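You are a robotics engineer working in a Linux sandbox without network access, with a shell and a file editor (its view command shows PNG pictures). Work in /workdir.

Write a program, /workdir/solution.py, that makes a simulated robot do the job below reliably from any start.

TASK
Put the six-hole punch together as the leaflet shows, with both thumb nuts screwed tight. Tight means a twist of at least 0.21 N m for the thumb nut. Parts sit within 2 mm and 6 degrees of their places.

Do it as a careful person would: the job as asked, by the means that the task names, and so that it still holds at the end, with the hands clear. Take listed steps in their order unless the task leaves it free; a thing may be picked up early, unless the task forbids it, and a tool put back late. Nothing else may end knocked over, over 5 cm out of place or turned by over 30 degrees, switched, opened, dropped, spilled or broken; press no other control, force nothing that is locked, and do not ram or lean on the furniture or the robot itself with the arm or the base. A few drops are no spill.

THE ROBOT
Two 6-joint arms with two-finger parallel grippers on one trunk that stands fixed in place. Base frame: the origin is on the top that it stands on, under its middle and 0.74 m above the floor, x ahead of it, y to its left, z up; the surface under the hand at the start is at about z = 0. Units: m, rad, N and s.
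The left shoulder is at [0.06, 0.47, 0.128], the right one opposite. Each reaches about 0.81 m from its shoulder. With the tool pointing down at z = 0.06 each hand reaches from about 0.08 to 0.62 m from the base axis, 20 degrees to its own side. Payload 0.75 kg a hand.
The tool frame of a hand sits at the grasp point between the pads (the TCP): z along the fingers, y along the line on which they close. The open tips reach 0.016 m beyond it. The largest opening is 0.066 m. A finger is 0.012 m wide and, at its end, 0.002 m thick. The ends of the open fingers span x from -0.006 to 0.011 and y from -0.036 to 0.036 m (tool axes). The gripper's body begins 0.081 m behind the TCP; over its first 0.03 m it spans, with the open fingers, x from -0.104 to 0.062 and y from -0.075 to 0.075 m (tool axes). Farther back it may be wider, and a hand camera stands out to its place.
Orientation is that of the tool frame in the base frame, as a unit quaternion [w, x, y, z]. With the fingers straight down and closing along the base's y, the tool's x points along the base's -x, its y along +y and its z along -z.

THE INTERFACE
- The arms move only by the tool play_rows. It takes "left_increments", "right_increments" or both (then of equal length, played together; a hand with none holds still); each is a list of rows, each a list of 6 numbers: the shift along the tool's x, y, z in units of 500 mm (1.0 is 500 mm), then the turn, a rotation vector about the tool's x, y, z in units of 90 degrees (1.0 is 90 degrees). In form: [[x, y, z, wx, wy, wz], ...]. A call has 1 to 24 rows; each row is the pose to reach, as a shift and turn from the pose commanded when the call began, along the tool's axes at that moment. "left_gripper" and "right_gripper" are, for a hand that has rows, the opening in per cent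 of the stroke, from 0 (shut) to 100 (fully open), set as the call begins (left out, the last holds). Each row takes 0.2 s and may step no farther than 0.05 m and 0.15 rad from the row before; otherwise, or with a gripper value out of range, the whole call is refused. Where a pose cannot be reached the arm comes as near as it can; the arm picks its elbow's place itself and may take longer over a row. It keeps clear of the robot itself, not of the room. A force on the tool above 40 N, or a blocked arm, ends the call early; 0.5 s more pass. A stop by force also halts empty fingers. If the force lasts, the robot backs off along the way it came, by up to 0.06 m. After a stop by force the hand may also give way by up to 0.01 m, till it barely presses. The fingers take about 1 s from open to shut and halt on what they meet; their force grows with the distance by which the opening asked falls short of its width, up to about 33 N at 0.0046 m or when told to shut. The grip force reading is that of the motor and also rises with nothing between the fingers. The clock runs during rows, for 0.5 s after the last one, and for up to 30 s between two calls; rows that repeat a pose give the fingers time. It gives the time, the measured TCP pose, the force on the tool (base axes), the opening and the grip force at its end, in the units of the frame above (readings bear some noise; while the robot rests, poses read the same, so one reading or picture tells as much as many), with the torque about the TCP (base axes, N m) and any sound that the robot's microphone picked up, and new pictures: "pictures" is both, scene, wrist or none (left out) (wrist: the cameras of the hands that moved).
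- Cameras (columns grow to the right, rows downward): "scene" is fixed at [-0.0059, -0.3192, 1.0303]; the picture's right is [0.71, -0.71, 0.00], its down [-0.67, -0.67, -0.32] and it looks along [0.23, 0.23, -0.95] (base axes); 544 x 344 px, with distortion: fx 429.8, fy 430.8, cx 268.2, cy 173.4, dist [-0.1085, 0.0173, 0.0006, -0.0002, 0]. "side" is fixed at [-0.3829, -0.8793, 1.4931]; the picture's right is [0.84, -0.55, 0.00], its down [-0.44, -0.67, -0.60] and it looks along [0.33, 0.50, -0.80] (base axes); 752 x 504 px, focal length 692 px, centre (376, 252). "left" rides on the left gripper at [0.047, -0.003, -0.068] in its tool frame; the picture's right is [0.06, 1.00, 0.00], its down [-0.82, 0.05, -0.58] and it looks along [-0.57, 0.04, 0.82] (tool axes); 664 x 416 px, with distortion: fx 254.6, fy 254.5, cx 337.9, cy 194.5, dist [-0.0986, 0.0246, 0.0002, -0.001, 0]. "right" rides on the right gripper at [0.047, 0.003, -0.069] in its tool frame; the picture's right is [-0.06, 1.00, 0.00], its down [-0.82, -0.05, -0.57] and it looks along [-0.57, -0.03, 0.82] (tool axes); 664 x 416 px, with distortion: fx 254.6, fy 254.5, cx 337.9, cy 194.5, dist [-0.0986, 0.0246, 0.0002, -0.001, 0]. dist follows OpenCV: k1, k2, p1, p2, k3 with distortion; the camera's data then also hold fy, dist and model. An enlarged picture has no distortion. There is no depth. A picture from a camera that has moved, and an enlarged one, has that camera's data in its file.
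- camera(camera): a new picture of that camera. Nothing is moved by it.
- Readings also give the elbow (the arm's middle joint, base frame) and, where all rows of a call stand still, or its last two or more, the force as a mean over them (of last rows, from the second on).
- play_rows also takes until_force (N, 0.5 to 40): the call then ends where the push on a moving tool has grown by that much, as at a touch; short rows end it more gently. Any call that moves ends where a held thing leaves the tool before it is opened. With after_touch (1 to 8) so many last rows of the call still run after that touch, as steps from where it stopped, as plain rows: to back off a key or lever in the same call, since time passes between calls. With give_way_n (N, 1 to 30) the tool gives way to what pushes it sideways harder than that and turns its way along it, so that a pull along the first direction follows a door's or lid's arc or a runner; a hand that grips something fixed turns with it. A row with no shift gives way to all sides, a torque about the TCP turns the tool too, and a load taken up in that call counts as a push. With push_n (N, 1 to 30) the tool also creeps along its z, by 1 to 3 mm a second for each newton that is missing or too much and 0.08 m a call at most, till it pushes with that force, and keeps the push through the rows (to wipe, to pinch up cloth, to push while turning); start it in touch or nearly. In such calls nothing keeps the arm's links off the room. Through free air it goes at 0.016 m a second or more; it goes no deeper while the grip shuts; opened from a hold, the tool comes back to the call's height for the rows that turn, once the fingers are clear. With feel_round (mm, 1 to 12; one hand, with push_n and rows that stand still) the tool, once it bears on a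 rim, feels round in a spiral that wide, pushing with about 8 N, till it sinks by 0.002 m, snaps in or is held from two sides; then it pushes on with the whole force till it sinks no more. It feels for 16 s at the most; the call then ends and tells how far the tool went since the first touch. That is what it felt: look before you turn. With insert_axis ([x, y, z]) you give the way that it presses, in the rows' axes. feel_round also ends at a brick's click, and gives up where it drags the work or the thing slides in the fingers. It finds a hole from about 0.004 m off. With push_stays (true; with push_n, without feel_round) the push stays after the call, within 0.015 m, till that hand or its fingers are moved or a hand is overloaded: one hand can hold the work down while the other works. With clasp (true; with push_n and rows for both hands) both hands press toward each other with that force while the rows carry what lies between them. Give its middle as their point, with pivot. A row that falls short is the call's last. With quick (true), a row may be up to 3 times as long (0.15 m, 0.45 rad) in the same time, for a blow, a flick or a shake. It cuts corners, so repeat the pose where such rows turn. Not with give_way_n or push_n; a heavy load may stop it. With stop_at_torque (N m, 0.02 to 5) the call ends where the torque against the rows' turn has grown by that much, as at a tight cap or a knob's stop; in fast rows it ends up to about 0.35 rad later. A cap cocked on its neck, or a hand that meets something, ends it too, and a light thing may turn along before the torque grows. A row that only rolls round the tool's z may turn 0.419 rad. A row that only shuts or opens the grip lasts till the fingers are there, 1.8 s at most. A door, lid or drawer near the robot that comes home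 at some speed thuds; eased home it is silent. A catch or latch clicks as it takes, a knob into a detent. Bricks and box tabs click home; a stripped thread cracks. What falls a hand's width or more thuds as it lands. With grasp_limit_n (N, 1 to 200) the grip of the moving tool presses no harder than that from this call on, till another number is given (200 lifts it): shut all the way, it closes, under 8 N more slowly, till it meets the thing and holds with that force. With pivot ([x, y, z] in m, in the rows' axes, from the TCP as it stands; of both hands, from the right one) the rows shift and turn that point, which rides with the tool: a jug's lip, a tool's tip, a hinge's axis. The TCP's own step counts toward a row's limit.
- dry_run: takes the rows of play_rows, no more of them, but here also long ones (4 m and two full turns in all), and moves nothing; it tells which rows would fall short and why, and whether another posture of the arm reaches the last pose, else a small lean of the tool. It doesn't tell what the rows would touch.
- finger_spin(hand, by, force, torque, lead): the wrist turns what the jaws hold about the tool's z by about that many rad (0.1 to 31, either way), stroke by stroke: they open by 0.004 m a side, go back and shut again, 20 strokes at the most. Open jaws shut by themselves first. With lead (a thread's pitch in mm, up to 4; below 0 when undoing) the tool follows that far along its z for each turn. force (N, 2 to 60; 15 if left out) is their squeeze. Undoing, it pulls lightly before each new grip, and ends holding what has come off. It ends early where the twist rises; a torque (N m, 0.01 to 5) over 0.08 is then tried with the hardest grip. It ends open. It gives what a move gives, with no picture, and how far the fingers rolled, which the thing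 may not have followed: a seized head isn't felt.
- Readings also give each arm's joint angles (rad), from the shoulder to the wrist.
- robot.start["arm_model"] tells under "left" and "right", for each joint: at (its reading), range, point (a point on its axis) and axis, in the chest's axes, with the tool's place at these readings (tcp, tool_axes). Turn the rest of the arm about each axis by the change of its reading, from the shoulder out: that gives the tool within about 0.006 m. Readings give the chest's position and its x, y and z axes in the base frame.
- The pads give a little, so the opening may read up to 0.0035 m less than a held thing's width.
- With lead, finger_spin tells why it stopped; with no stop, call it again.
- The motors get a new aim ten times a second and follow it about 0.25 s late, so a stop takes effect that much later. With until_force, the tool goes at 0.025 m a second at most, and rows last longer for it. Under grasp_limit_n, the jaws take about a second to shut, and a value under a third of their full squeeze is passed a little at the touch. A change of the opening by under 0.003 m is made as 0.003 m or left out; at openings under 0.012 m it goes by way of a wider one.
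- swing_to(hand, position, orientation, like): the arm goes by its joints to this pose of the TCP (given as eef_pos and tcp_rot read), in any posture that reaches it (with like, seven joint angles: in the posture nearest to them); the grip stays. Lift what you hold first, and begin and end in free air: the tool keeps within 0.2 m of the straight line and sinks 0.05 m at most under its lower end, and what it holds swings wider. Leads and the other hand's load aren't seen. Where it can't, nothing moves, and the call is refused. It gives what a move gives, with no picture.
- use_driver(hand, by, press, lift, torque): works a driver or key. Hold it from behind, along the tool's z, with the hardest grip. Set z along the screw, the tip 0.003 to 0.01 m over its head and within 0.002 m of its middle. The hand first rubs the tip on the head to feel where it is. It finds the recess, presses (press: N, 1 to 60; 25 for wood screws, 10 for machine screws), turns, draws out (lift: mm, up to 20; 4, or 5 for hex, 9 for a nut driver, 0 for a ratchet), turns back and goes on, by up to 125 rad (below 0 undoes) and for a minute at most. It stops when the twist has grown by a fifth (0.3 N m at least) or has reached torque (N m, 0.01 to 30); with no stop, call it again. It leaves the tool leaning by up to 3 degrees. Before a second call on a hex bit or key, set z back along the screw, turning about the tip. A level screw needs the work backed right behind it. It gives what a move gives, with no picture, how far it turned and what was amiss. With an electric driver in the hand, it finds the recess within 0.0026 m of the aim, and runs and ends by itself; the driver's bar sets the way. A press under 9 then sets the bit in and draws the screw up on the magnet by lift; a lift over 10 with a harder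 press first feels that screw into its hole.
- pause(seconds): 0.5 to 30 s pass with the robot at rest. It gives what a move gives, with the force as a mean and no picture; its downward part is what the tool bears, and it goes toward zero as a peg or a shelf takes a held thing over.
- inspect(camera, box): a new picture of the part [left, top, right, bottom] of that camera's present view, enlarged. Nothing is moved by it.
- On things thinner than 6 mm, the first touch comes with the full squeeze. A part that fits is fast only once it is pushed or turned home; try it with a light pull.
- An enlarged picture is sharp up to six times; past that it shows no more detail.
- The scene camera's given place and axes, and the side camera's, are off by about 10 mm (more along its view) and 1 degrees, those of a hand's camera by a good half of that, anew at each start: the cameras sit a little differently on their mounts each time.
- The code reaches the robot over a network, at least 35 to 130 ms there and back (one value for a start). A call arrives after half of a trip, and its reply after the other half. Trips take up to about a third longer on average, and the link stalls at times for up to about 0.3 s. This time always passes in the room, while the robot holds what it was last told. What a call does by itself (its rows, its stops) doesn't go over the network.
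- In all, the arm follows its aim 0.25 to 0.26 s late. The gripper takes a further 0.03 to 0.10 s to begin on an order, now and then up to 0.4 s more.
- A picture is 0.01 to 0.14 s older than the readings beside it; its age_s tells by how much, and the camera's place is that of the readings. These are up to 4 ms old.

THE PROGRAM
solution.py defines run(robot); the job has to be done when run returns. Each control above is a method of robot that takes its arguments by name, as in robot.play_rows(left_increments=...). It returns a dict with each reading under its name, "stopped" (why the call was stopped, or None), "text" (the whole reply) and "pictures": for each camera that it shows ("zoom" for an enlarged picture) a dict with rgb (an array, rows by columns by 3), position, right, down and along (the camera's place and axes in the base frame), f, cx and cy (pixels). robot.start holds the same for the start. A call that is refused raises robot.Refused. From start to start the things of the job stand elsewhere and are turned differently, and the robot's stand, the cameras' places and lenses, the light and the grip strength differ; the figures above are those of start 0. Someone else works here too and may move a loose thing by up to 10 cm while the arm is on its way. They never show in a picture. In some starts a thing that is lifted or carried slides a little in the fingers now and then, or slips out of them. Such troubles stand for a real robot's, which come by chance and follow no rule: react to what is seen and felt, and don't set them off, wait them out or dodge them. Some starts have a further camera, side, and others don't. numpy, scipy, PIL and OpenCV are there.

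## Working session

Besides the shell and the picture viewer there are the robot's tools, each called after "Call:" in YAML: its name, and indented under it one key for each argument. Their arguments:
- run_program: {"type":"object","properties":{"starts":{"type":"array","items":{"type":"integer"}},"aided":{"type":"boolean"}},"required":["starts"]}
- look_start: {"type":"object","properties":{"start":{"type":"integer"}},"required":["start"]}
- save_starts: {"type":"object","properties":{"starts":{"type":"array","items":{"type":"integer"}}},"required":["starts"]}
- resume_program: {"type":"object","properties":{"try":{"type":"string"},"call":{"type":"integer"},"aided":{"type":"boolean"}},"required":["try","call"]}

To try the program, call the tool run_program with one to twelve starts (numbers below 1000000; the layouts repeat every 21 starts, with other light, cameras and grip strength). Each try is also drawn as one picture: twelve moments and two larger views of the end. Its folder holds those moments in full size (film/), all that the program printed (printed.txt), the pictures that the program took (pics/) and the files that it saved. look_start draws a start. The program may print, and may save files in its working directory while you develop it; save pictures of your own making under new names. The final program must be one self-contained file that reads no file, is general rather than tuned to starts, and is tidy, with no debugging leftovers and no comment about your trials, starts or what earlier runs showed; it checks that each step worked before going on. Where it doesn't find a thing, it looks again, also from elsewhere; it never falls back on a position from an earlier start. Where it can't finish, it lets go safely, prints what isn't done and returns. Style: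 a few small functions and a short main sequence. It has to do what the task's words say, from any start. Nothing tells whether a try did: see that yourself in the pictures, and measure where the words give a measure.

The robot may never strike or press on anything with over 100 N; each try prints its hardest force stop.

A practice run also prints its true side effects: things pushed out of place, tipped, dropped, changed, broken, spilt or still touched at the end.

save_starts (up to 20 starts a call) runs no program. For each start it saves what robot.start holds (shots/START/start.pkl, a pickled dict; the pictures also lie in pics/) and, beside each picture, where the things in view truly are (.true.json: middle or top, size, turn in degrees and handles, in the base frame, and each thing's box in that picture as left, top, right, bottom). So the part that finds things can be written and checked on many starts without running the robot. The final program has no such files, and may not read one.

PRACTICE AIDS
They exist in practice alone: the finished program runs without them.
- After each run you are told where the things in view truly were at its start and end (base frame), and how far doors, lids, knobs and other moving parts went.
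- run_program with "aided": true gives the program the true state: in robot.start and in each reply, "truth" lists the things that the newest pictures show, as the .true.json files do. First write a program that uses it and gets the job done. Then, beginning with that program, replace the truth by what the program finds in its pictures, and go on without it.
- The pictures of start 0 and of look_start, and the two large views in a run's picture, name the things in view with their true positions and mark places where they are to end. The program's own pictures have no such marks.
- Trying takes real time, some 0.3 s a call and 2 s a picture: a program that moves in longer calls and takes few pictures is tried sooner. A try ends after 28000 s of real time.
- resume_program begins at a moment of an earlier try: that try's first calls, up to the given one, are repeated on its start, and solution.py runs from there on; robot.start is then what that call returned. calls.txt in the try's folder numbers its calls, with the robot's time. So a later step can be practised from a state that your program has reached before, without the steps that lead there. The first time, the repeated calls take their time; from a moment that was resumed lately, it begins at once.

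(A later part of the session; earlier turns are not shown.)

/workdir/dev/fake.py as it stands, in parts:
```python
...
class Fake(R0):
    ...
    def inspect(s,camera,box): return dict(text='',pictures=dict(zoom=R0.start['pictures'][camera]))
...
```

```bash
cd /workdir && cat src/b_vision.py src/c_parts.py
```

```text
# ---------------------------------------------------------------- pictures

class Picture:
    """A hand camera's picture with the joint angles and the opening at which it was taken."""

    def __init__(self, data, arm):
        self.rgb, self.arm, self.q, self.opening = data["rgb"], arm, arm.q, arm.opening
        self.focal = np.array([data["f"], data.get("fy", data["f"])])
        self.centre = np.array([data["cx"], data["cy"]]) - .5
        self.dist = data.get("dist", np.zeros(5))
        self.size = np.array(self.rgb.shape[1::-1])

    def camera(self):
        return self.arm.tool(self.q) @ self.arm.mount()

    def pixels(self, points):
        """Pixel positions of points given in the camera's frame."""
        xy = points[..., :2] / np.maximum(points[..., 2:], 2)
        k1, k2, p1, p2 = self.dist[:4]
        r2 = np.minimum(np.sum(xy * xy, -1, keepdims=True), 5)
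        xy = xy * (1 + k1 * r2 + k2 * r2 * r2 + 2 * (xy @ [p2, p1])[..., None]) + r2 * [p2, p1]
        return self.centre + self.focal * xy

    def mask(self, outlines):
        """1 where none of these convex bodies (corner points in the camera's frame) hides the view."""
        free = np.ones(self.size[::-1], np.uint8)
        for corners in outlines:
            uv = self.pixels(corners[corners[:, 2] > 2]).clip(-20000, 20000).astype(np.int32)
            if len(uv):
                cv2.fillConvexPoly(free, cv2.convexHull(uv), 0)
        return cv2.erode(free, np.ones((5, 5)), borderValue=0)

    def fingers(self):
        to_camera = inv(self.arm.mount())
        return [apply(to_camera, (part + Y * self.opening / 2) * [1, side, 1])
                for part in FINGER_PARTS for side in (1, -1)]

    def coils_filled(self):
        """A copy that shows green springs as solid green, and nothing else."""
        image = cv2.GaussianBlur(self.logarithmic(), (0, 0), .7)
        green = ramp(image @ np.float32(GREEN) - .5 * np.maximum(image[..., 2] - image[..., 1], 0), .05, .3)
        gap = 1 + 2 * int(self.focal[0] / 90 + 1)
        green = cv2.morphologyEx(green, cv2.MORPH_CLOSE, cv2.getStructuringElement(cv2.MORPH_ELLIPSE, (gap, gap)))
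        filled = copy(self)
        filled.rgb = np.uint8(100 + green[..., None] * [-50, 50, 0])
        return filled

    def logarithmic(self):
        return np.log(self.rgb.astype(np.float32) + 12)

    def linear(self):
        return cv2.GaussianBlur((self.rgb.astype(np.float32) / 255) ** 1.5, (0, 0), .7)


def ramp(values, low, high):
    return np.clip((values - low) / (high - low), 0, 1)


def sample(image, uv):
    uv = uv.astype(np.float32)
    return cv2.remap(image, uv[..., 0], uv[..., 1], cv2.INTER_LINEAR, borderMode=cv2.BORDER_REPLICATE)


# ---------------------------------------------------------------- edge models
# A model gives, for an eye point in the part's frame, rows of [point, tangent, colour]: seen from
# the eye, that colour is stronger on the left of the tangent than on its right. ANY suits bare steel.

LIGHT, COOL, ANY = np.array([.33, .33, .33]), np.array([-1., 0, 1]), np.zeros(3)
RED, GREEN, YELLOW = np.array([1., -1, 0]), np.array([-.8, 1, -.2]), np.array([.2, .6, -1.2])


def line(a, b, colour, count):
    a, b = np.array(a, float), np.array(b, float)
    steps = (np.arange(count)[:, None] + .5) / count
    return np.c_[a + (b - a) * steps, np.tile(np.r_[unit(b - a), colour], (count, 1))]


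def arc(centre, radius, colour, count, middle=0, half=np.pi):
    a = middle + half * (2 * np.arange(count) + 1 - count) / count
    return np.c_[centre + radius * np.c_[np.cos(a), np.sin(a), 0 * a],
                 -np.sin(a), np.cos(a), 0 * a, np.tile(colour, (count, 1))]


def block(eye, length, width, bottom, top, colour):
    """The outline of a box: the lower edges of the sides that face the eye, the upper ones of the others."""
    corners = np.array([[-1, -1, 0], [1, -1, 0], [1, 1, 0], [-1, 1, 0]]) * [length / 2, width / 2, 0]
    edges = []
    for a, b in zip(corners, np.roll(corners, -1, 0)):
        level = Z * (bottom if (eye - a) @ (a + b) > 0 else top)
        edges.append(line(a + level, b + level, colour, 4 + int(norm(b - a) / 8)))
    return np.vstack(edges)


def tube(eye, radius, bottom, top, colour, ends=(True, True)):
    """The outline of a cylinder on the z axis."""
    middle, half = np.arctan2(eye[1], eye[0]), np.arccos(min(1, radius / norm(eye[:2])))
    left, right = (radius * np.array([np.cos(a), np.sin(a), 0]) for a in (middle - half, middle + half))
    count = int(half * min(top - bottom, 16) / 2)
    edges = [line(right + Z * bottom, right + Z * top, colour, count), line(left + Z * top, left + Z * bottom, colour, count)]
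    for z, facing, way, shown in ((bottom, eye[2] < bottom, 1, ends[0]), (top, eye[2] > top, -1, ends[1])):
        side, span = (middle + np.pi, np.pi - half) if facing else (middle, half)
        edges.append(arc(Z * z, radius, colour * (-way if facing else way), int(span * 7) * shown, side, span))
    return np.vstack(edges)


def holes(places, z, radius, count=10):
    return np.vstack([arc([x, 0, z], radius, -LIGHT, count) for x in places])


@dataclass
class Fit:
    pose: np.ndarray
    information: np.ndarray
    quality: float


class Edges:
    """A model's edge points as one picture should show them, with their derivatives by the part's pose."""

    def __init__(self, picture, model, T, free):
        T = inv(picture.camera()) @ T
        edges = model(inv(T)[:3, 3])
        uv = picture.pixels(apply(T, edges[:, :3]))
        column, row = uv.clip(0, picture.size - 1).astype(int).T
        seen = free[row, column] > 0
        self.points, self.uv, self.colour, self.hidden = edges[seen, :3], uv[seen], edges[seen, 6:], np.sum(~seen)
        moved = [self.points + .01 * d for d in (X, Y, Z)]
        by_shift = np.stack([picture.pixels(apply(T, m)) - self.uv for m in moved], -1) / .01
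        self.tangent = unit(np.einsum("nkp,np->nk", by_shift, edges[seen, 3:6]))
        self.normal = self.tangent @ [[0, 1], [-1, 0]]
        self.motion = np.concatenate([by_shift, np.cross(self.points[:, None], by_shift)], -1)
        self.tolerance = 1 + .08 * picture.focal[0] / norm(apply(T, self.points), axis=1)
        self.slope = np.einsum("nk,nkp->np", self.normal, self.motion)

    def scatter(self, covariance):
        return np.sqrt(np.mean(np.einsum("np,pq,nq->n", self.slope, covariance, self.slope)))

    def agreement(self, image, twists, blur):
        """How well the blurred picture's gradients agree with the edges, for each of many small moves."""
        colours, which = np.unique(self.colour, axis=0, return_inverse=True)
        image = cv2.GaussianBlur(image, (0, 0), blur) @ np.float32([c if c.any() else LIGHT for c in colours]).T
        down, right = np.gradient(image, axis=(0, 1))
        uv = np.rint(self.uv + np.moveaxis(self.motion @ twists.T, -1, 0)).astype(int)
        at = uv[..., 1].clip(0, len(image) - 1), uv[..., 0].clip(0, image.shape[1] - 1), which.ravel()
        score = np.tanh(-14 * blur * (right[at] * self.normal[:, 0] + down[at] * self.normal[:, 1]))
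        return np.where(self.colour.any(1), score, abs(score)).sum(1)

    def offsets(self, image, reach):
        """The distance along each normal to the nearest clear edge in the picture, and whether there is one."""
        steps = np.arange(-reach - 1.5, reach + 1.6, .5)
        path = self.uv[:, None] + self.normal[:, None] * steps[:, None]
        profile = sum(sample(image, path + k * self.tangent[:, None]) for k in (-.8, 0, .8)) / 3
        change = (profile[:, :-2] - profile[:, 2:]) / (profile.mean((1, 2), keepdims=True) + .04)
        fall = np.where(self.colour.any(1)[:, None], np.einsum("nsc,nc->ns", change, self.colour), norm(change, axis=2) * .4)
        before, here, after, steps = fall[:, :-2], fall[:, 1:-1], fall[:, 2:], steps[2:-2]
        peaks = np.where((here >= before) & (here > after), here, 0)
        best = np.arange(len(fall)), np.argmax(peaks * np.exp(-.5 * (steps / reach) ** 2), 1)
        fine = (before[best] - after[best]) / (before[best] - 2 * here[best] + after[best] - 1e-9)
        return steps[best[1]] + .25 * fine.clip(-1, 1), peaks[best] > .025


def rough_fit(views, model, T, covariance):
    """Random search, from a blurred picture to a sharp one."""
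    images = [picture.logarithmic() for picture, _ in views]
    for _ in range(7):
        seen = [(Edges(picture, model, T, free), image) for (picture, free), image in zip(views, images)]
        seen = [(edges, image) for edges, image in seen if len(edges.uv)]
        scatter = max([edges.scatter(covariance) for edges, _ in seen], default=0)
        if scatter < 1.2:
            break
        twists = RANDOM.multivariate_normal(np.zeros(6), covariance, 1500)
        scores = sum(edges.agreement(image, twists, np.clip(scatter / 3, 1.2, 7)) for edges, image in seen)
        best = twists[np.argsort(-scores)[:24]]
        T, covariance = T @ twist(best[:5].mean(0)), np.cov(best.T) + covariance / 25
    return T


def fine_fit(views, model, T, guess, prior):
    images = [picture.linear() for picture, _ in views]
    for reach in (4.5, 3.5, 3, 2.5, 2, 2):
        information, pull, matches = np.zeros((6, 6)), prior @ untwist(inv(T) @ guess), []
        for (picture, free), image in zip(views, images):
            edges = Edges(picture, model, T, free)
            if len(edges.uv):
                offset, found = edges.offsets(image, round(reach * np.median(edges.tolerance)))
                misfit = offset / edges.tolerance
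                weighted = edges.slope.T * found / (1 + (2.5 * misfit / reach) ** 2) ** 2 / (.7 * edges.tolerance) ** 2
                information, pull = information + weighted @ edges.slope, pull + weighted @ offset
                matches.extend(found & (abs(misfit) < 1))
        T = T @ twist(np.linalg.solve(information + prior, pull))
    return Fit(T, information, np.sum(matches) / (len(matches) + 8))


def fit(pictures, model, guess, covariance, hidden_by=Picture.fingers, tries=3):
    """The pose near a guess at which a model's edges best match the pictures."""
    views, fits = [(picture, picture.mask(hidden_by(picture))) for picture in pictures], []
    while len(fits) < tries and all(f.quality < .8 for f in fits):
        fits.append(fine_fit(views, model, rough_fit(views, model, guess, covariance), guess, inv(covariance)))
    return max(fits, key=lambda f: f.quality)


# ---------------------------------------------------------------- the gripper

# Convex pieces that cover one finger in the pictures; in the tool frame, y counted outward from its pad.
FINGER_PARTS = [np.array([[6.5, -.7, 17], [-3, -.7, 17], [10.5, 4, 13], [14.5, 14, -8], [14.5, -.5, -8],
                          [-17, 2, -22], [-17, 20, -22]]),
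                np.array([[14.5, 14, -8], [14.5, 0, -8], [-17, 2, -22], [-22, 0, -60], [24, 30, -50],
                          [24, 45, -40], [16, 45, -22], [0, 45, -62]])]
PINCH = np.array([2, 0, 11])


def finger_edges(opening):
    edges = []
    for a, b in (((5, 0, 16.1), (-1, -.1, 16)), ((-2.63, .22, 13), (-14.5, 3.55, -20)),
                 ((13.12, 12.59, -8), (9.17, 3.62, 12))):
        a, b = a + Y * opening / 2, b + Y * opening / 2
        edges += [line(a, b, COOL / 2 - LIGHT, 20), line(b * [1, -1, 1], a * [1, -1, 1], COOL / 2 - LIGHT, 20)]
    return np.vstack(edges)


def gripper_balls(opening):
    """Rows of [centre, radius] that cover the fingers, the camera, the body and the wrist."""
    balls = []
    for back in (0, 3, 7, 12, 18, 25, 33, 42, 52, 63, 75):
        front, rear = min(5 + back, 8.4 + .2 * back), -1 - .38 * back
        balls += [(x, side * (opening / 2 + y), 16 - back, .04 * back) for x in np.linspace(rear, front, 3)
                  for y in np.linspace(0, 2 + .44 * back, 2 + back // 20) for side in (1, -1)]
    balls += [(x, y, z, 8) for x, z in ((57, -63), (44, -72), (64, -74)) for y in (-16, 0, 16)]
    balls += [(x, y, -89, 10) for x in np.linspace(-98, 56, 12) for y in np.linspace(-69, 69, 11)]
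    balls += [(x, y, -112, 15) for x, y in product((-92, -55, -18, 16, 50), (-63, -21, 21, 63))]
    return np.array(balls + [(0, 0, z, 55) for z in (-150, -200)])


# ---------------------------------------------------------------- the things

STUDS, POSTS = (-126, 126), (-83, 83)
PUNCHES = (-63.5, -44.5, -25.5, 25.5, 44.5, 63.5)
BOARD_SPOTS = list(product((0, 50), (-45, 0, 45)))
LEAN = turn(Y, np.radians(-60))


@dataclass(eq=False)
class Solid:
    """A box, or with a radius a cylinder, that stands upright in its frame."""
    frame: np.ndarray
    half: np.ndarray
    radius: float = 0

    @cached_property
    def bounds(self):
        return self.corners().min(0), self.corners().max(0)

    def moved(self, T):
        return Solid(T @ self.frame, self.half, self.radius)

    def distance(self, points):
        beyond = abs(apply(inv(self.frame), points)) - self.half
        across = norm(np.maximum(beyond[..., :2], 0), axis=-1) + np.minimum(beyond[..., :2].max(-1), 0) - self.radius
        return np.hypot(np.maximum(across, 0), np.maximum(beyond[..., 2], 0)) + np.minimum(np.maximum(across, beyond[..., 2]), 0)

    def corners(self):
        rim = (arc(0 * Z, self.radius, ANY, 16)[:, :2] if self.radius else
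               self.half[:2] * list(product(np.linspace(-1, 1, 2 + int(self.half[0] / 10)), (-1, 1))))
        return apply(self.frame, [(*xy, z) for xy in rim for z in (-self.half[2], self.half[2])])


def box(length, width, bottom, top, x=0):
    return Solid(shift(x, 0, (bottom + top) / 2), np.array([length, width, top - bottom]) / 2)


def cylinder(radius, bottom, top, x=0, y=0):
    return Solid(shift(x, y, (bottom + top) / 2), Z * (top - bottom) / 2, radius)


@dataclass(eq=False)
class Kind:
    """A sort of thing. Its frame lies in the middle of its underside, x along a bar and z along a round part."""
    name: str
    solids: list
    edges: callable
    likeness: callable
    spot: tuple      # length, width and height of what shows from above; a round spot has no length
    grip: tuple = ()  # width between the pads, and height of the pinch

    @property
    def round(self):
        return self.spot[0] == 0


def grey(cool, green, light):
    return ramp(cool, .15, .3) * ramp(cool, .85, .65)


def steel(cool, green, light):
    return ramp(cool, .05, .45) * ramp(green, .12, .06)


def red(cool, green, light):
    return ramp(green, -.12, -.25)


def pale_wood(cool, green, light):
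    return ramp(light, 0, .3) * ramp(green, 0, .03)


def ring(eye, inner, outer, bottom, top):
    face = Z * (top if eye[2] > (bottom + top) / 2 else bottom)
    return np.vstack([tube(eye, outer, bottom, top, ANY, (eye[2] > bottom, eye[2] < top)),
                      arc(face, outer, ANY, 36), arc(face, inner, ANY, 24)])


def pin_edges(eye):
    shank, shoulder = 29.5 - max(0, eye[2] - 30) / norm(eye[:2]) * np.array([4.6, 3.2])
    return np.vstack([tube(eye, 7, 30, 39.1, ANY), arc(Z * 40, 6.15, ANY, 28 * (eye[2] > 45)),
                      tube(eye, 2.6, 0, np.clip(shank, 1, 20), ANY, (True, False)),
                      tube(eye, 4, 23, max(shoulder, 23), ANY, (False, False))])


def post_edges(eye, x):
    return np.vstack([tube(eye - X * x, 4, 20, 55, ANY, (False, False)), arc(Z * 59, 2.8, ANY, 12)]) + x * np.eye(9)[0]


FOOT = Kind("foot", [box(310, 86, 0, 16), *(cylinder(4, 16, 58, x) for x in STUDS)],
            lambda eye: np.vstack([block(eye, 309, 85, 2.4, 16, COOL), block(eye, 145, 9, 16.9, 16.9, -LIGHT)]),
            grey, (310, 86, 16))
DIE = Kind("die plate", [box(284, 30, 0, 6)],
           lambda eye: np.vstack([block(eye, 284, 30.1, 6, 6, (COOL + LIGHT) / 2), holes(STUDS, 6, 4.2, 14), holes(PUNCHES, 6, 2.6)]),
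           grey, (284, 30, 14), (30, 5.5))
GUIDE = Kind("guide bar", [box(284, 30, 0, 14), *(cylinder(4, 14, 59, x) for x in POSTS)],
             lambda eye: np.vstack([block(eye, 284, 29.8, .1, 13.9, COOL), holes(STUDS, 14, 4.4, 14), holes(PUNCHES, 11, 3),
                                    *(arc([x, 0, 14], 7.05, ANY, 12) for x in PUNCHES), *(post_edges(eye, x) for x in POSTS)]),
             lambda cool, green, light: ramp(cool, .65, .9), (284, 30, 20), (30, 6.5))
PRESS = Kind("press bar", [box(190, 26, 0, 12), cylinder(20, 12, 35)],
             lambda eye: np.vstack([block(eye, 190, 25.8, .2, 11.8, RED), holes(POSTS, 12, 4.5, 14)]),
             red, (190, 26, 18), (40, 26))
COLLAR = Kind("spacer collar", [cylinder(11, 0, 8)], lambda eye: ring(eye, 4.4, 11, 0, 8), steel, (0, 22, 8), (22, 6.5))
NUT = Kind("thumb nut", [cylinder(14, 0, 15)], lambda eye: ring(eye, 4.35, 13.6, 5, 15),
           lambda cool, green, light: ramp(cool, -.2, -.4) * ramp(green, -.05, .05), (0, 28, 12), (28, 11))
SPRING = Kind("spring", [cylinder(6.5, 0, 20)], lambda eye: tube(eye, 6.21, .7, 19.3, GREEN),
              lambda cool, green, light: ramp(green, .1, .25) * ramp(cool, -.2, 0), (0, 14, 10), (13, 13))
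PIN = Kind("pin", [cylinder(7, 30, 40), cylinder(2.6, 0, 30)], pin_edges, steel, (0, 13, 40), (14, 35))
PEG_BOARD = Kind("peg board", [box(150, 140, 0, 6), box(95, 140, 0, 10, 27.5), cylinder(3.5, 0, 12, -51, -35),
                               *(cylinder(3.5, 0, 17, *spot) for spot in BOARD_SPOTS)],
                 lambda eye: block(eye, 150, 140, 6, 8, LIGHT), pale_wood, (150, 140, 8))
PIN_BLOCK = Kind("pin block", [box(150, 140, 0, 6), box(95, 140, 0, 22, 27.5), cylinder(3.5, 0, 12, -51, 35)],
                 lambda eye: np.vstack([block(eye - X * 27.5, 95, 140, 22, 22, LIGHT) + 27.5 * np.eye(9)[0],
                                        *(arc([*spot, 22], 3.2, -LIGHT, 10) for spot in BOARD_SPOTS)]),
                 pale_wood, (150, 140, 14))


def leaflet_edges(eye):
    """The dark panel with the view from above, and the red bar in it."""
    edges = np.vstack([block(eye, 50, 183, 0, 0, -LIGHT), block(eye, 15, 112, 0, 0, RED)])
    return np.c_[apply(LEAN @ shift(52.5), edges[:, :3]) - X * 26, apply(LEAN, edges[:, 3:6]), edges[:, 6:]]


LEAFLET = Kind("leaflet", [box(400, 424, -200, 1, 200).moved(shift(-26, 101) @ LEAN)], leaflet_edges,
               red, (112, 16, 45))

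ROBOT_BODY = [cylinder(52, 0, 42), cylinder(47, 0, 75), cylinder(32, 0, 120), cylinder(18, 0, 900),
              *(cylinder(radius, 0, top, 60, y) for y in (470, -470) for radius, top in ((110, 10), (82, 48), (64, 170))),
              *(box(160, 110, 0, 75, -40).moved(shift(y=y)) for y in (470, -470))]


@dataclass(eq=False)
class Thing:
    kind: Kind
    pose: np.ndarray
    quality: float = 1
    fitted: bool = False
    tight: bool = False

    @property
    def upright(self):
        return self.pose[2, 2] > .7

    @property
    def middle(self):
        return apply(self.pose, Z * self.kind.solids[0].bounds[1][2] / 2)

    def solids(self):
        return [solid.moved(self.pose) for solid in self.kind.solids]

    def corners(self):
        return np.vstack([solid.corners() for solid in self.solids()])
```

```bash
cd /workdir && cat src/e_scene.py src/f_calib.py src/g_plan.py dev/wrap.py dev/fake.py build.py l.sh
```

```text
# ---------------------------------------------------------------- finding things on the table

TABLE = np.array([[-110, -540], [610, 560]])


def table_grid(step, region=TABLE):
    return np.stack(np.meshgrid(*(np.arange(a, b, step) for a, b in region.T), [0.], indexing="ij"), -1)[:, :, 0]


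def wood_colour(pictures):
    pixels = np.vstack([p.logarithmic()[::8, ::8][p.mask(p.fingers())[::8, ::8] > 0] for p in pictures])
    chroma = pixels @ np.array([COOL, [-.5, 1, -.5]]).T
    return np.median(chroma[chroma[:, 0] < np.percentile(chroma[:, 0], 70)], axis=0)


def colours(picture, free):
    """Coolness, greenness and lightness of each pixel, against the wood of the table."""
    image = cv2.GaussianBlur(picture.logarithmic(), (0, 0), 1) @ np.float32([COOL, [-.5, 1, -.5], LIGHT]).T
    return image - np.float32([*picture.arm.wood, np.median(image[::4, ::4, 2][free[::4, ::4] > 0])])


def top_view(pictures, likeness, grid):
    """The mean likeness of the grid's points in the pictures that show them, and how well they are shown."""
    total, shown = np.zeros((2, *grid.shape[:2]), np.float32)
    for picture in pictures:
        points, free = apply(inv(picture.camera()), grid).astype(np.float32), picture.mask(picture.fingers())
        uv = picture.pixels(points)
        weight = sample(free, uv) * (points[..., 2] > 20) * picture.focal[0] / norm(points, axis=-1)
        total += weight * sample(likeness(*np.moveaxis(colours(picture, free), -1, 0)), uv)
        shown += weight
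    return total / (shown + 1e-6), ramp(shown, 0, .5)


def candidates(pictures, kind, grid, count, lying=False):
    """Poses on the grid at which a spot of the kind's colour and shape stands out most from its surroundings."""
    (length, width, height), step = kind.spot, grid[1, 0, 0] - grid[0, 0, 0]
    image, shown = top_view(pictures, kind.likeness, grid + Z * (10 if lying else height))
    reach = step * int((max(length, width) / 2 + 25) / step)
    offsets = table_grid(step, np.array([[-reach, -reach], [reach + 1, reach + 1]]))
    found = []
    for yaw in [0] if kind.round else np.arange(-np.pi / 2, np.pi / 2, 10 / length):
        outside = (norm(offsets, axis=-1) - width / 2 if kind.round else
                   np.max(abs(apply(turn(Z, -yaw), offsets))[..., :2] - [length / 2, width / 2], -1))
        means = []
        for zone in ((outside < 0) & (outside > -20), (outside > 2) & (outside < min(12, width / 2))):
            total, seen = (cv2.filter2D(m, -1, np.float32(zone / zone.sum()), borderType=cv2.BORDER_CONSTANT)
                           for m in (image * shown, shown))
            means.append(total / (seen + .15))
        score = means[0] - means[1]
        peaks = (score == cv2.dilate(score, np.ones((9, 9)))) & (score > max(.08, score.max() / 8))
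        found += [(value, yaw, place) for value, place in zip(score[peaks], grid[peaks])]
    chosen = []
    for _, yaw, place in sorted(found, key=lambda f: -f[0]):
        if len(chosen) < count and all(norm(T[:3, 3] - place) > max(12, width * .8) for T in chosen):
            chosen.append(shift(*place) @ turn(Z, yaw))
    return chosen


def best_views(pictures, kind, T, count=3):
    def worth(picture):
        edges = Edges(picture, kind.edges, T, picture.mask(picture.fingers()))
        return len(edges.uv) ** 2 / (len(edges.uv) + edges.hidden) * picture.focal[0] / norm(picture.camera()[:3, 3] - T[:3, 3])
    scored = sorted(((worth(picture), picture) for picture in pictures), key=lambda s: -s[0])
    return [picture for value, picture in scored[:count] if value > 0]


def fit_kind(pictures, kind, guess, covariance, model=None, **options):
    if kind is SPRING:
        pictures = [picture.coils_filled() for picture in pictures]
    return fit(pictures, model or kind.edges, guess, covariance, **options)


def identify(pictures, kind, T):
    """The best fit of a thing of this kind that stands near T."""
    if kind in (PEG_BOARD, PIN_BLOCK, LEAFLET):
        quarters = (1, 3) if kind is LEAFLET else range(4)
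        T = max((T @ turn(Z, k * np.pi / 2) for k in quarters), key=lambda option: option[0, 0])
        return fit_kind(best_views(pictures, kind, T), kind, T, spread(6, 6, 1, .002, .002, .05))
    if kind.round:
        return fit_kind(best_views(pictures, kind, T), kind, T, spread(2, 2, 1.5, .01, .01, .001), tries=2)
    T, doubt = (T, spread(5, 4, 1, .005, .005, .02)) if kind is FOOT else (T @ shift(z=8), spread(5, 4, 5, .01, .04, .02))
    return fit_kind(best_views(pictures, kind, T, 4), kind, T, doubt)


def identify_lying(pictures, kind, T):
    """The best fit of a spring that lies at T, or of a pin whose head lies there."""
    slope, middle, sweep = (.15, 33, 2 * np.pi) if kind is PIN else (0, 10, np.pi)
    poses = [T @ turn(Z, yaw) @ shift(z=kind.grip[0] / 2) @ turn(Y, np.pi / 2 - slope) @ shift(z=-middle)
             for yaw in np.arange(0, sweep, np.pi / 6)]
    views, doubt = best_views(pictures, kind, poses[0]), about(Z * middle, spread(1, 2.5, 2.5, .2, .02, .001))
    return max((fit_kind(views, kind, L, doubt, tries=1) for L in poses), key=lambda f: f.quality)


# ---------------------------------------------------------------- self-calibration

class Calibration:
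    """Finds the arms' errors, and the poses of things at rest, from sightings in many pictures."""

    def __init__(self, arms, poses):
        self.arms, self.poses, self.sightings = arms, poses, []
        self.adjust()

    def predict(self, picture, thing):
        """A thing's pose before the camera (thing None: the fingers), and its derivative by the unknowns."""
        arm = picture.arm

        def seen():
            return inv(arm.mount()) if thing is None else inv(picture.camera()) @ self.poses[thing]

        now, errors, derivative = seen(), arm.errors, np.zeros((6, 36 + 6 * len(self.poses)))
        for k, step in enumerate(np.eye(18) * 1e-4):
            arm.errors = errors + step
            derivative[:, 18 * self.arms.index(arm) + k] = untwist(inv(now) @ seen()) / 1e-4
        arm.errors = errors
        if thing is not None:
            derivative[:, 36 + 6 * thing:42 + 6 * thing] = np.eye(6)
        return now, derivative

    def sight(self, picture, model, thing=None):
        """Looks for a thing in a picture, as far round as the unknowns allow; tells whether it was seen."""
        now, derivative = self.predict(picture, thing)
        covariance = 2 * derivative @ self.covariance @ derivative.T + spread(1.5, 1.5, 1.5, .008, .008, .008)
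        found = fit([picture], model, picture.camera() @ now, covariance, *([] if thing is not None else [lambda p: []]))
        if found.quality > .6:
            weight = found.information @ inv(3 * np.eye(6) + spread(.2, .2, .2, 7e-4, 7e-4, 7e-4) @ found.information)
            self.sightings.append((picture, thing, inv(picture.camera()) @ found.pose, weight))
        return found.quality > .6

    def adjust(self):
        """Robust least squares. The first thing lies flat on the table and so fixes the heights."""
        sigmas = np.r_[ERROR_SIGMAS, ERROR_SIGMAS, 15, 15, .2, 1e-3, 1e-3, .05, np.tile([5, 5, 5, .03, .03, .03], len(self.poses) - 1)]
        for _ in range(3):
            wanted = np.zeros(len(sigmas))
            wanted[:36] = -np.concatenate([arm.errors for arm in self.arms])
            wanted[38:41] = -self.poses[0][2, 3], *np.cross(Z, self.poses[0][2, :3])[:2]
            matrix, pull = np.diag(sigmas ** -2), wanted / sigmas ** 2
            for picture, thing, seen, weight in self.sightings:
                now, derivative = self.predict(picture, thing)
                gap = untwist(inv(now) @ seen)
                weighted = derivative.T @ weight / np.sqrt(1 + gap @ weight @ gap / 10)
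                matrix, pull = matrix + weighted @ derivative, pull + weighted @ gap
            self.covariance = inv(matrix)
            step = self.covariance @ pull
            for arm, change in zip(self.arms, step[:36].reshape(2, 18)):
                arm.errors = arm.errors + change
            self.poses = [T @ twist(change) for T, change in zip(self.poses, step[36:].reshape(-1, 6))]


# ---------------------------------------------------------------- planning

def clearance(T, balls, solids):
    """The least distance between balls that ride with a tool at T and the solids."""
    points = apply(T, balls[:, :3])
    low, high = points.min(0) - 60, points.max(0) + 60
    near = (s for s in solids if np.all(s.bounds[0] < high) and np.all(s.bounds[1] > low))
    return min([np.min(points[:, 2] - balls[:, 3]) + 5, *(np.min(s.distance(points) - balls[:, 3]) for s in near)])


def grasp(kind, pitch):
    """The tool's pose in the frame of a part that it holds; a nut has to sit on the wrist's axis."""
    return downward(Z * kind.grip[1], 0, pitch) @ shift(*-PINCH * [kind is not NUT, 1, 1])


def symmetries(kind, upright=True):
    """Turns of a part's frame that leave the part as it is."""
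    turns = [turn(Z, yaw) for yaw in np.linspace(0, 2 * np.pi, 24 if kind.round and upright else 2, endpoint=False)]
    if upright or kind is PIN:
        return turns
    return turns + [S @ shift(z=2 * kind.solids[0].half[2]) @ turn(X, np.pi) for S in turns]


def merit(arm, T, rise, balls, solids):
    """How well the arm can come down on a tool pose from so far above it."""
    low, high = arm.joints(T), arm.joints(shift(z=rise) @ T)
    if not (allowed(low) and allowed(high)) or T[2, 2] > -.4:
        return -np.inf
    gap = clearance(T, balls, solids)
    strain = 4 * max(0, .8 - high[2]) + 3 * max(0, .5 - low[4]) + 2 * max(0, abs(low[5]) - 2.3) + .15 * abs(low[5]) + .5 * abs(low[3])
    return min(gap, 5) + 3 * min(gap, 0) - strain - norm(T[:2, 3] - arm.shoulder[:2, 3]) / 150


def raised(arm, q, rise):
    """The same posture with the wrist swung up round the shoulder, which is always in reach."""
    T, wrist = arm.tool(q), chain(q)[3][:3, 3]
    inward = np.sqrt(max(wrist @ wrist - (wrist[2] + rise) ** 2, 0)) - norm(wrist[:2])
    return arm.joints(shift(*unit(wrist[:2]) * inward * (q[2] < 1), rise) @ T)


def routes(arm, goal):
    """Ways to a joint goal as lists of waypoints, the low and short ones first."""
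    for height, detour in product((0, 90, 125, 170, 230), (None, 300, 400)):
        ends = [raised(arm, q, max(0, height - arm.tool(q)[2, 3])) for q in (arm.q, goal)]
        if detour:
            middle = arm.tool((ends[0] + ends[1]) / 2)
            middle[:3, 3] = detour - 50, arm.sign * (550 - detour), max(height, middle[2, 3])
            ends.insert(1, arm.joints(middle))
        if all(allowed(q) for q in ends[:-1] if q is not ends[0]) and np.isfinite(ends).all():
            yield ends + [goal]


def route(arm, goal, balls, solids):
    """The first way that keeps well clear, or else the clearest."""
    ends = [arm.tool(q) for q in (arm.q, goal)]
    tight = [clearance(T, balls, solids) for T in ends]
    best, most = None, -np.inf
    for waypoints in routes(arm, goal):
        spare = np.inf
        for T in (arm.tool(q) for a, b in zip([arm.q, *waypoints], waypoints) for q in between(a, b, 15)):
            needed = min(22, *(gap - 2 + .3 * norm((T - end)[:2] @ [[90, 0], [0, 0], [0, 0], [0, 1]]) for gap, end in zip(tight, ends)))
            spare = min(spare, clearance(T, balls, solids) - needed)
            if spare < most:
                break
        if spare > most:
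            best, most = waypoints, spare
        if most > 0:
            break
    if most < -18:
        raise Setback(f"the {arm.side} arm has no clear way")
    return best




# ================================================================ DEV WRAPPER
import pickle, time, traceback, os, sys
np.set_printoptions(precision=2, suppress=True, linewidth=200)
CALLS, PICS, FITS = [0], [], []
def note(*a):
    with open('log.txt', 'a') as f: print('%4d' % CALLS[0], *[round(float(x), 2) if isinstance(x, float) else x for x in a], file=f)
def xyy(T): return np.r_[T[:3, 3], np.degrees(np.arctan2(T[1, 0], T[0, 0])), T[2, :2] * 1000].round(1)
def tw6(T): return (untwist(T) * [1, 1, 1, 1e3, 1e3, 1e3]).round(2)
class Spy:
    def __init__(s, robot): s.__dict__['r'] = robot; s.__dict__['last'] = None
    def __getattr__(s, k):
        v = getattr(s.r, k)
        if k in ('start', 'Refused'): return v
        def call(**a):
            CALLS[0] += 1; r = v(**a)
            if 'time' in r: s.__dict__['last'] = r
            extra = [l for l in r['text'].split('\n') if l.strip() and not l.startswith(('left', 'right', 'chest', 'time', 'stops so far')) and 'joints allow' not in l]
            if k == 'dry_run' and 'short' in r['text']: note('  dry', r['text'][:200])
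            if k not in ('camera', 'inspect', 'dry_run') and (extra or r.get('stopped')): note('  !', k, r.get('stopped'), str(extra)[:420])
            return r
        return call
_pinit = Picture.__init__
def _pi(s, data, arm):
    _pinit(s, data, arm); s.call = CALLS[0]
Picture.__init__ = _pi
def draw(pic, model, T, hidden_by=None, im=None):
    im = pic.rgb[:, :, ::-1].copy() if im is None else im
    free = pic.mask((hidden_by or Picture.fingers)(pic)); e = Edges(pic, model, T, free)
    for c in cv2.findContours(free, cv2.RETR_LIST, cv2.CHAIN_APPROX_SIMPLE)[0]: cv2.polylines(im, [c], True, (255, 255, 0))
    if len(e.uv):
        o, f = e.offsets(pic.linear(), round(2 * np.median(e.tolerance))); o = o / e.tolerance
        for a, oo, ff in zip(e.uv, o, f): cv2.circle(im, tuple(np.rint(a * 8).astype(int)), 10, (0, 255, 0) if ff and abs(oo) < 1 else (0, 0, 255), -1, cv2.LINE_AA, 3)
    return im
KINDS = {k.name: k for k in list(globals().values()) if isinstance(k, Kind)}
def state(b): return dict(arms=[{k: v for k, v in a.__dict__.items() if k not in ('robot', 'lens')} | dict(lens_={k: v for k, v in a.lens.__dict__.items() if k not in ('arm', 'rgb')}) for a in b.arms], things=[(t.kind.name, {k: v for k, v in t.__dict__.items() if k != 'kind'}) for t in b.things], call=CALLS[0])
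def restore(b, s):
    for a, d in zip(b.arms, s['arms']): a.__dict__.update(d); a.lens.__dict__.update(d.get('lens_', {}))
    b.things = []
    for n, d in s['things']: t = Thing(KINDS[n], None); t.__dict__.update(d); b.things.append(t)
def picdata(p): return {k: v for k, v in p.__dict__.items() if k not in ('arm', 'rgb')} | dict(side=p.arm.side, png=cv2.imencode('.png', p.rgb)[1])
def wrap(owner, name):
    def deco(f):
        old = owner[name] if isinstance(owner, dict) else getattr(owner, name)
        def new(*a, **k): return f(old, *a, **k)
        owner.__setitem__(name, new) if isinstance(owner, dict) else setattr(owner, name, new)
    return deco
G = globals(); LASTFIT = []
@wrap(G, 'fit')
def _(old, pictures, model, guess, cov, hidden_by=Picture.fingers, **k):
    LASTFIT[:] = model, hidden_by
    return old(pictures, model, guess, cov, hidden_by, **k)
@wrap(Bench, 'measure')
def _(old, b, picture, thing, cov, *a, **k):
    pictures = [picture]; f = old(b, picture, thing, cov, *a, **k); n = '%04d_%s' % (pictures[0].call, thing.kind.name.split()[0])
    note('  fit', thing.kind.name, 'q', f.quality, tw6(inv(thing.pose) @ f.pose)); os.makedirs('fits', exist_ok=True)
    cv2.imwrite('fits/%s.jpg' % n, draw(pictures[0], LASTFIT[0], f.pose, LASTFIT[1]), [1, 93])
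    pickle.dump(dict(state=state(b), pics=[picdata(p) for p in pictures], thing=b.things.index(thing), cov=cov, k=k, held=a[0] if a else None, pose=f.pose, quality=f.quality), open('fits/%s.pkl' % n, 'wb'))
    return f
@wrap(Bench, 'calibrate')
def _(old, b, *P):
    pickle.dump(dict(state=state(b), pics=[[picdata(p) for p in l] for l in P]), open('survey.pkl', 'wb')); t = time.time(); old(b, *P)
    for a in b.arms: note('cal', a.side, a.errors * np.where(ERROR_SIGMAS < 1, 1000, 1), round(time.time() - t))
@wrap(Bench, 'find_parts')
def _(old, b, *a, **k):
    old(b, *a, **k)
    for kn in KINDS: note(' ', kn, *[str(xyy(t.pose)[:3 if t.kind.round else 4].round().astype(int)) + 'L' * (not t.upright) + 'F' * t.fitted + '%d' % (100 * t.quality) for t in b.things if t.kind.name == kn])
@wrap(Arm, 'settle')
def _(old, a, T, tol, point=PINCH, hovering=False):
    c = CALLS[0]; r = old(a, T, tol, point, hovering); N = a.tool(a.q)
    if hovering: N = a.tool(a.dipped(apply(N, point)[2] - apply(T, point)[2]))
    note('  settle', CALLS[0] - c, apply(N, point) - apply(T, point), tw6(N @ inv(T))[3:].round()); return r
@wrap(Arm, 'play')
def _(old, a, commands, opening=None, step=40, **k):
    q0, c0 = a.q, a.command
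    try: return old(a, commands, opening, step, **k)
    finally:
        with open('moves.pkl', 'ab') as f: pickle.dump((CALLS[0], a.side, q0, c0, [q for x, y in zip([c0, *commands], commands) for q in between(x, y, step)], a.q, a.opening, a.robot.last['time']), f)
@wrap(Arm, 'grip')
def _(old, a, o, **k):
    r = old(a, o, **k); note('  grip', o, a.opening, a.robot.last[a.side + '_gripper_force']); return r
@wrap(G, 'fit_part')
def _(old, b, step, *a):
    checkpoint(b)
    if STOP and STOP(b, step): raise SystemExit
    return old(b, step, *a)
@wrap(G, 'make_plan')
def _(old, b, part, *a):
    t = time.time(); c = CALLS[0]; p = old(b, part, *a)
    if p: note('PLAN', part.kind.name, p.arm.side, 'pick', xyy(p.pick)[:4], 'pitch', round(np.degrees(np.arcsin(-p.grasp[0, 2]))), 'to', xyy(p.target)[:4].round(), 'open', p.opening, '%.0fs' % (time.time() - t), CALLS[0] - c)
    else: note('PLAN', part.kind.name, None)
    return p
@wrap(G, 'tighten')
def _(old, b, *a):
    checkpoint(b); note('TIGHTEN'); return old(b, *a)
def key(r): return '%.2f_%.4f_%.4f' % (r['time'], r['left_eef_pos'][0], r['right_eef_pos'][0])
def checkpoint(b):
    os.makedirs('/workdir/states', exist_ok=True); r = b.arms[0].robot.pause(seconds=.5)
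    for a in b.arms: a.read(r)
    pickle.dump(state(b), open('/workdir/states/%s.pkl' % key(r), 'wb')); pickle.dump(state(b), open('state_%04d.pkl' % CALLS[0], 'wb')); note('CHECKPOINT', r['time'])
@wrap(Bench, 'start')
def _(old, b):
    r = b.arms[0].robot
    if r.start['time'] == 0: return old(b)
    s = pickle.load(open('/workdir/states/%s.pkl' % key(r.start), 'rb')); restore(b, s); CALLS[0] = s['call']
@wrap(Arm, '__init__')
def _(old, a, robot, side):
    if robot.start['time'] and side not in robot.start.get('pictures', {}):
        robot.start.setdefault('pictures', {})[side] = pickle.load(open('/workdir/shots/0/start.pkl', 'rb'))['pictures'][side]
    old(a, robot, side)
@wrap(G, 'run')
def _(old, robot):
    try: old(Spy(robot))
    except SystemExit: pass
    except Exception: note(traceback.format_exc()); print(traceback.format_exc()[-300:])
    note('END')
# offline smoke test with a kinematic fake robot: fake.py run [run...]
exec(open('/workdir/solution.py').read());exec(open('/workdir/dev/off.py').read())
D='/workdir/v/fake_'+os.path.basename(sys.argv[1]);os.makedirs(D,exist_ok=True);os.chdir(D)
class Fake(R0):
    class Refused(Exception): pass
    t=1.;rows=0
    def reply(s):
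        r=dict(time=s.t,stopped=None,text='',pictures={})
        for a in s.b.arms:
            q=s.q[a.side];T=a.shoulder@chain(q)[-1]
            r.update({a.side+'_'+k:v for k,v in dict(eef_pos=T[:3,3]/1000,tcp_rot=np.roll(Rotation.from_matrix(T[:3,:3]).as_quat(),1),grip_width=s.w[a.side]/1000,gripper_force=0,wrist_force=[0,0,0],moment=[0,0,s.t*.1]).items()})
            r[a.side+'_joint angles']=np.insert(q*[-a.sign,1,1,-a.sign,1,-a.sign],2,0)
        return r
    def goto(s,side,c):
        assert np.isfinite(c).all(),'unreachable row'
        sag,fr=slack(c);s.q[side]=np.clip(s.q[side],c+sag-fr,c+sag+fr);s.c[side]=c
    def play_rows(s,**k):
        for a in s.b.arms:
            rows=k.get(a.side+'_increments')
            if rows:
                assert len(rows)<=24;T0=chain(s.c[a.side])[-1];last=np.eye(4)
                for r in rows:
                    D=twist(np.array(r)*ROW_UNITS);d=untwist(inv(last)@D);last=D
                    assert norm(d[:3])<50 and norm(d[3:])<(.419 if norm(d[:5])<1e-6 else .15)
                    s.goto(a.side,inverse_kinematics(T0@D));s.t+=.2
                g=k.get(a.side+'_gripper')
                if g is not None:
                    p=apply(a.tool(s.q[a.side]),PINCH);near=[t for t in s.b.things if t.kind.grip and norm(apply(t.pose,Z*t.kind.grip[1])-p)<5]
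                    s.w[a.side]=max(g*.66,near[0].kind.grip[0]-1 if near else 0)
        s.t+=.5
        if 'stop_at_torque' in k:
            for n in s.b.all(NUT,True):
                n.n=getattr(n,'n',0)+1;n.low=n.n>8
                if not n.tight and n.n>14: return s.reply()|dict(stopped='twist')
        return s.reply()
    def swing_to(s,hand,like,**k):
        a=s.b.arms[hand=='right'];s.goto(hand,np.delete(like,2)*[-a.sign,1,1,-a.sign,1,-a.sign]);s.t+=1;return s.reply()
    def pause(s,seconds): s.t+=seconds;return s.reply()
    def finger_spin(s,hand,by,lead=0,**k):
        a=s.b.arms[hand=='right'];T=a.tool(s.q[hand]);T[2,3]=max(64,T[2,3]-by/6.28*lead);s.q[hand]=a.joints(T);s.w[hand]=36;n=min(s.b.all(NUT),key=lambda n:norm(n.pose[:3,3]-T[:3,3]));n.low=1;return s.reply()|dict(stopped='twist')
    def camera(s,camera): return dict(text='',pictures={camera:R0.start['pictures'][camera]})
    def inspect(s,camera,box): return dict(text='',pictures=dict(zoom=R0.start['pictures'][camera]))
    def dry_run(s,**k): return dict(text='every row is in reach')
S=[detected(r) if not r.endswith('.pkl') else pickle.load(open(r,'rb')) for r in sys.argv[1:]]
Bench.measure=lambda b,p,t,*a,**k:Fit(t.pose@shift(z=44-t.pose[2,3]) if getattr(t,'low',0) else t.pose,np.eye(6),.9)
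checkpoint=lambda b:0
for s in S:
    r=Fake();b=r.b=bench_of(s,Spy(r));r.q={a.side:a.q for a in b.arms};r.c={a.side:a.command for a in b.arms};r.w={a.side:a.opening for a in b.arms}
    Bench.start=lambda b:0;Bench.__new__=lambda c,*a:b;init=Bench.__init__;Bench.__init__=lambda *a:None
    open('log.txt','w');t=time.time();CALLS[0]=0;run(r);Bench.__init__=init;Bench.__new__=lambda c,*a:object.__new__(c)
    L=open('log.txt').read().split('\n');print('time',round(r.t),'calls',CALLS[0],'cpu',round(time.time()-t))
    if os.environ.get('V'): print('\n'.join(l for l in L if 'PLAN' in l or 'merit' in l or 'SETB' in l))
    else: print(' '.join(l.split()[-1] for l in L if 'merit' in l))
import sys,glob,re
src=''.join(open(f).read() for f in sorted(glob.glob('/workdir/src/*.py')))
if sys.argv[1:]==['final']:
    src=''.join(l for l in src.splitlines(True) if not l.rstrip().endswith('# DEV'))
else:
    o=dict(RESUME='None',STOP='None');o.update(a.split('=',1) for a in sys.argv[1:])
    src+=open('/workdir/dev/wrap.py').read()+''.join(f'{k} = {v}\n' for k,v in o.items())
compile(src,'solution.py','exec');open('/workdir/solution.py','w').write(src)
#!/bin/bash
# l.sh run from to : compact log
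awk -v a=${2:-90} -v b=${3:-99999} '$1+0>=a && $1+0<=b && $1 ~ /^[0-9]+$/' /workdir/runs/$1/log.txt | grep -v -E ' err |CHECK|merit|spin time' | sed -E 's/ +/ /g;s/\[ /[/g;s/ \]/]/g' | cut -c1-${W:-200}
```

```bash
cd /workdir && export OMP_NUM_THREADS=1 && python3 - <<'E'
from ed import *
import inspect
print(inspect.getsource(sub)); print(inspect.getsource(cut))
E
```

```text
def sub(f,a,b):
    f='/workdir/'+f;s=open(f).read(); assert s.count(a)==1,(f,a,s.count(a)); open(f,'w').write(s.replace(a,b))

def cut(f,a,b,new):
    f='/workdir/'+f;s=open(f).read(); i=s.index(a); j=s.index(b,i) if b else len(s); open(f,'w').write(s[:i]+new+s[j:])
```

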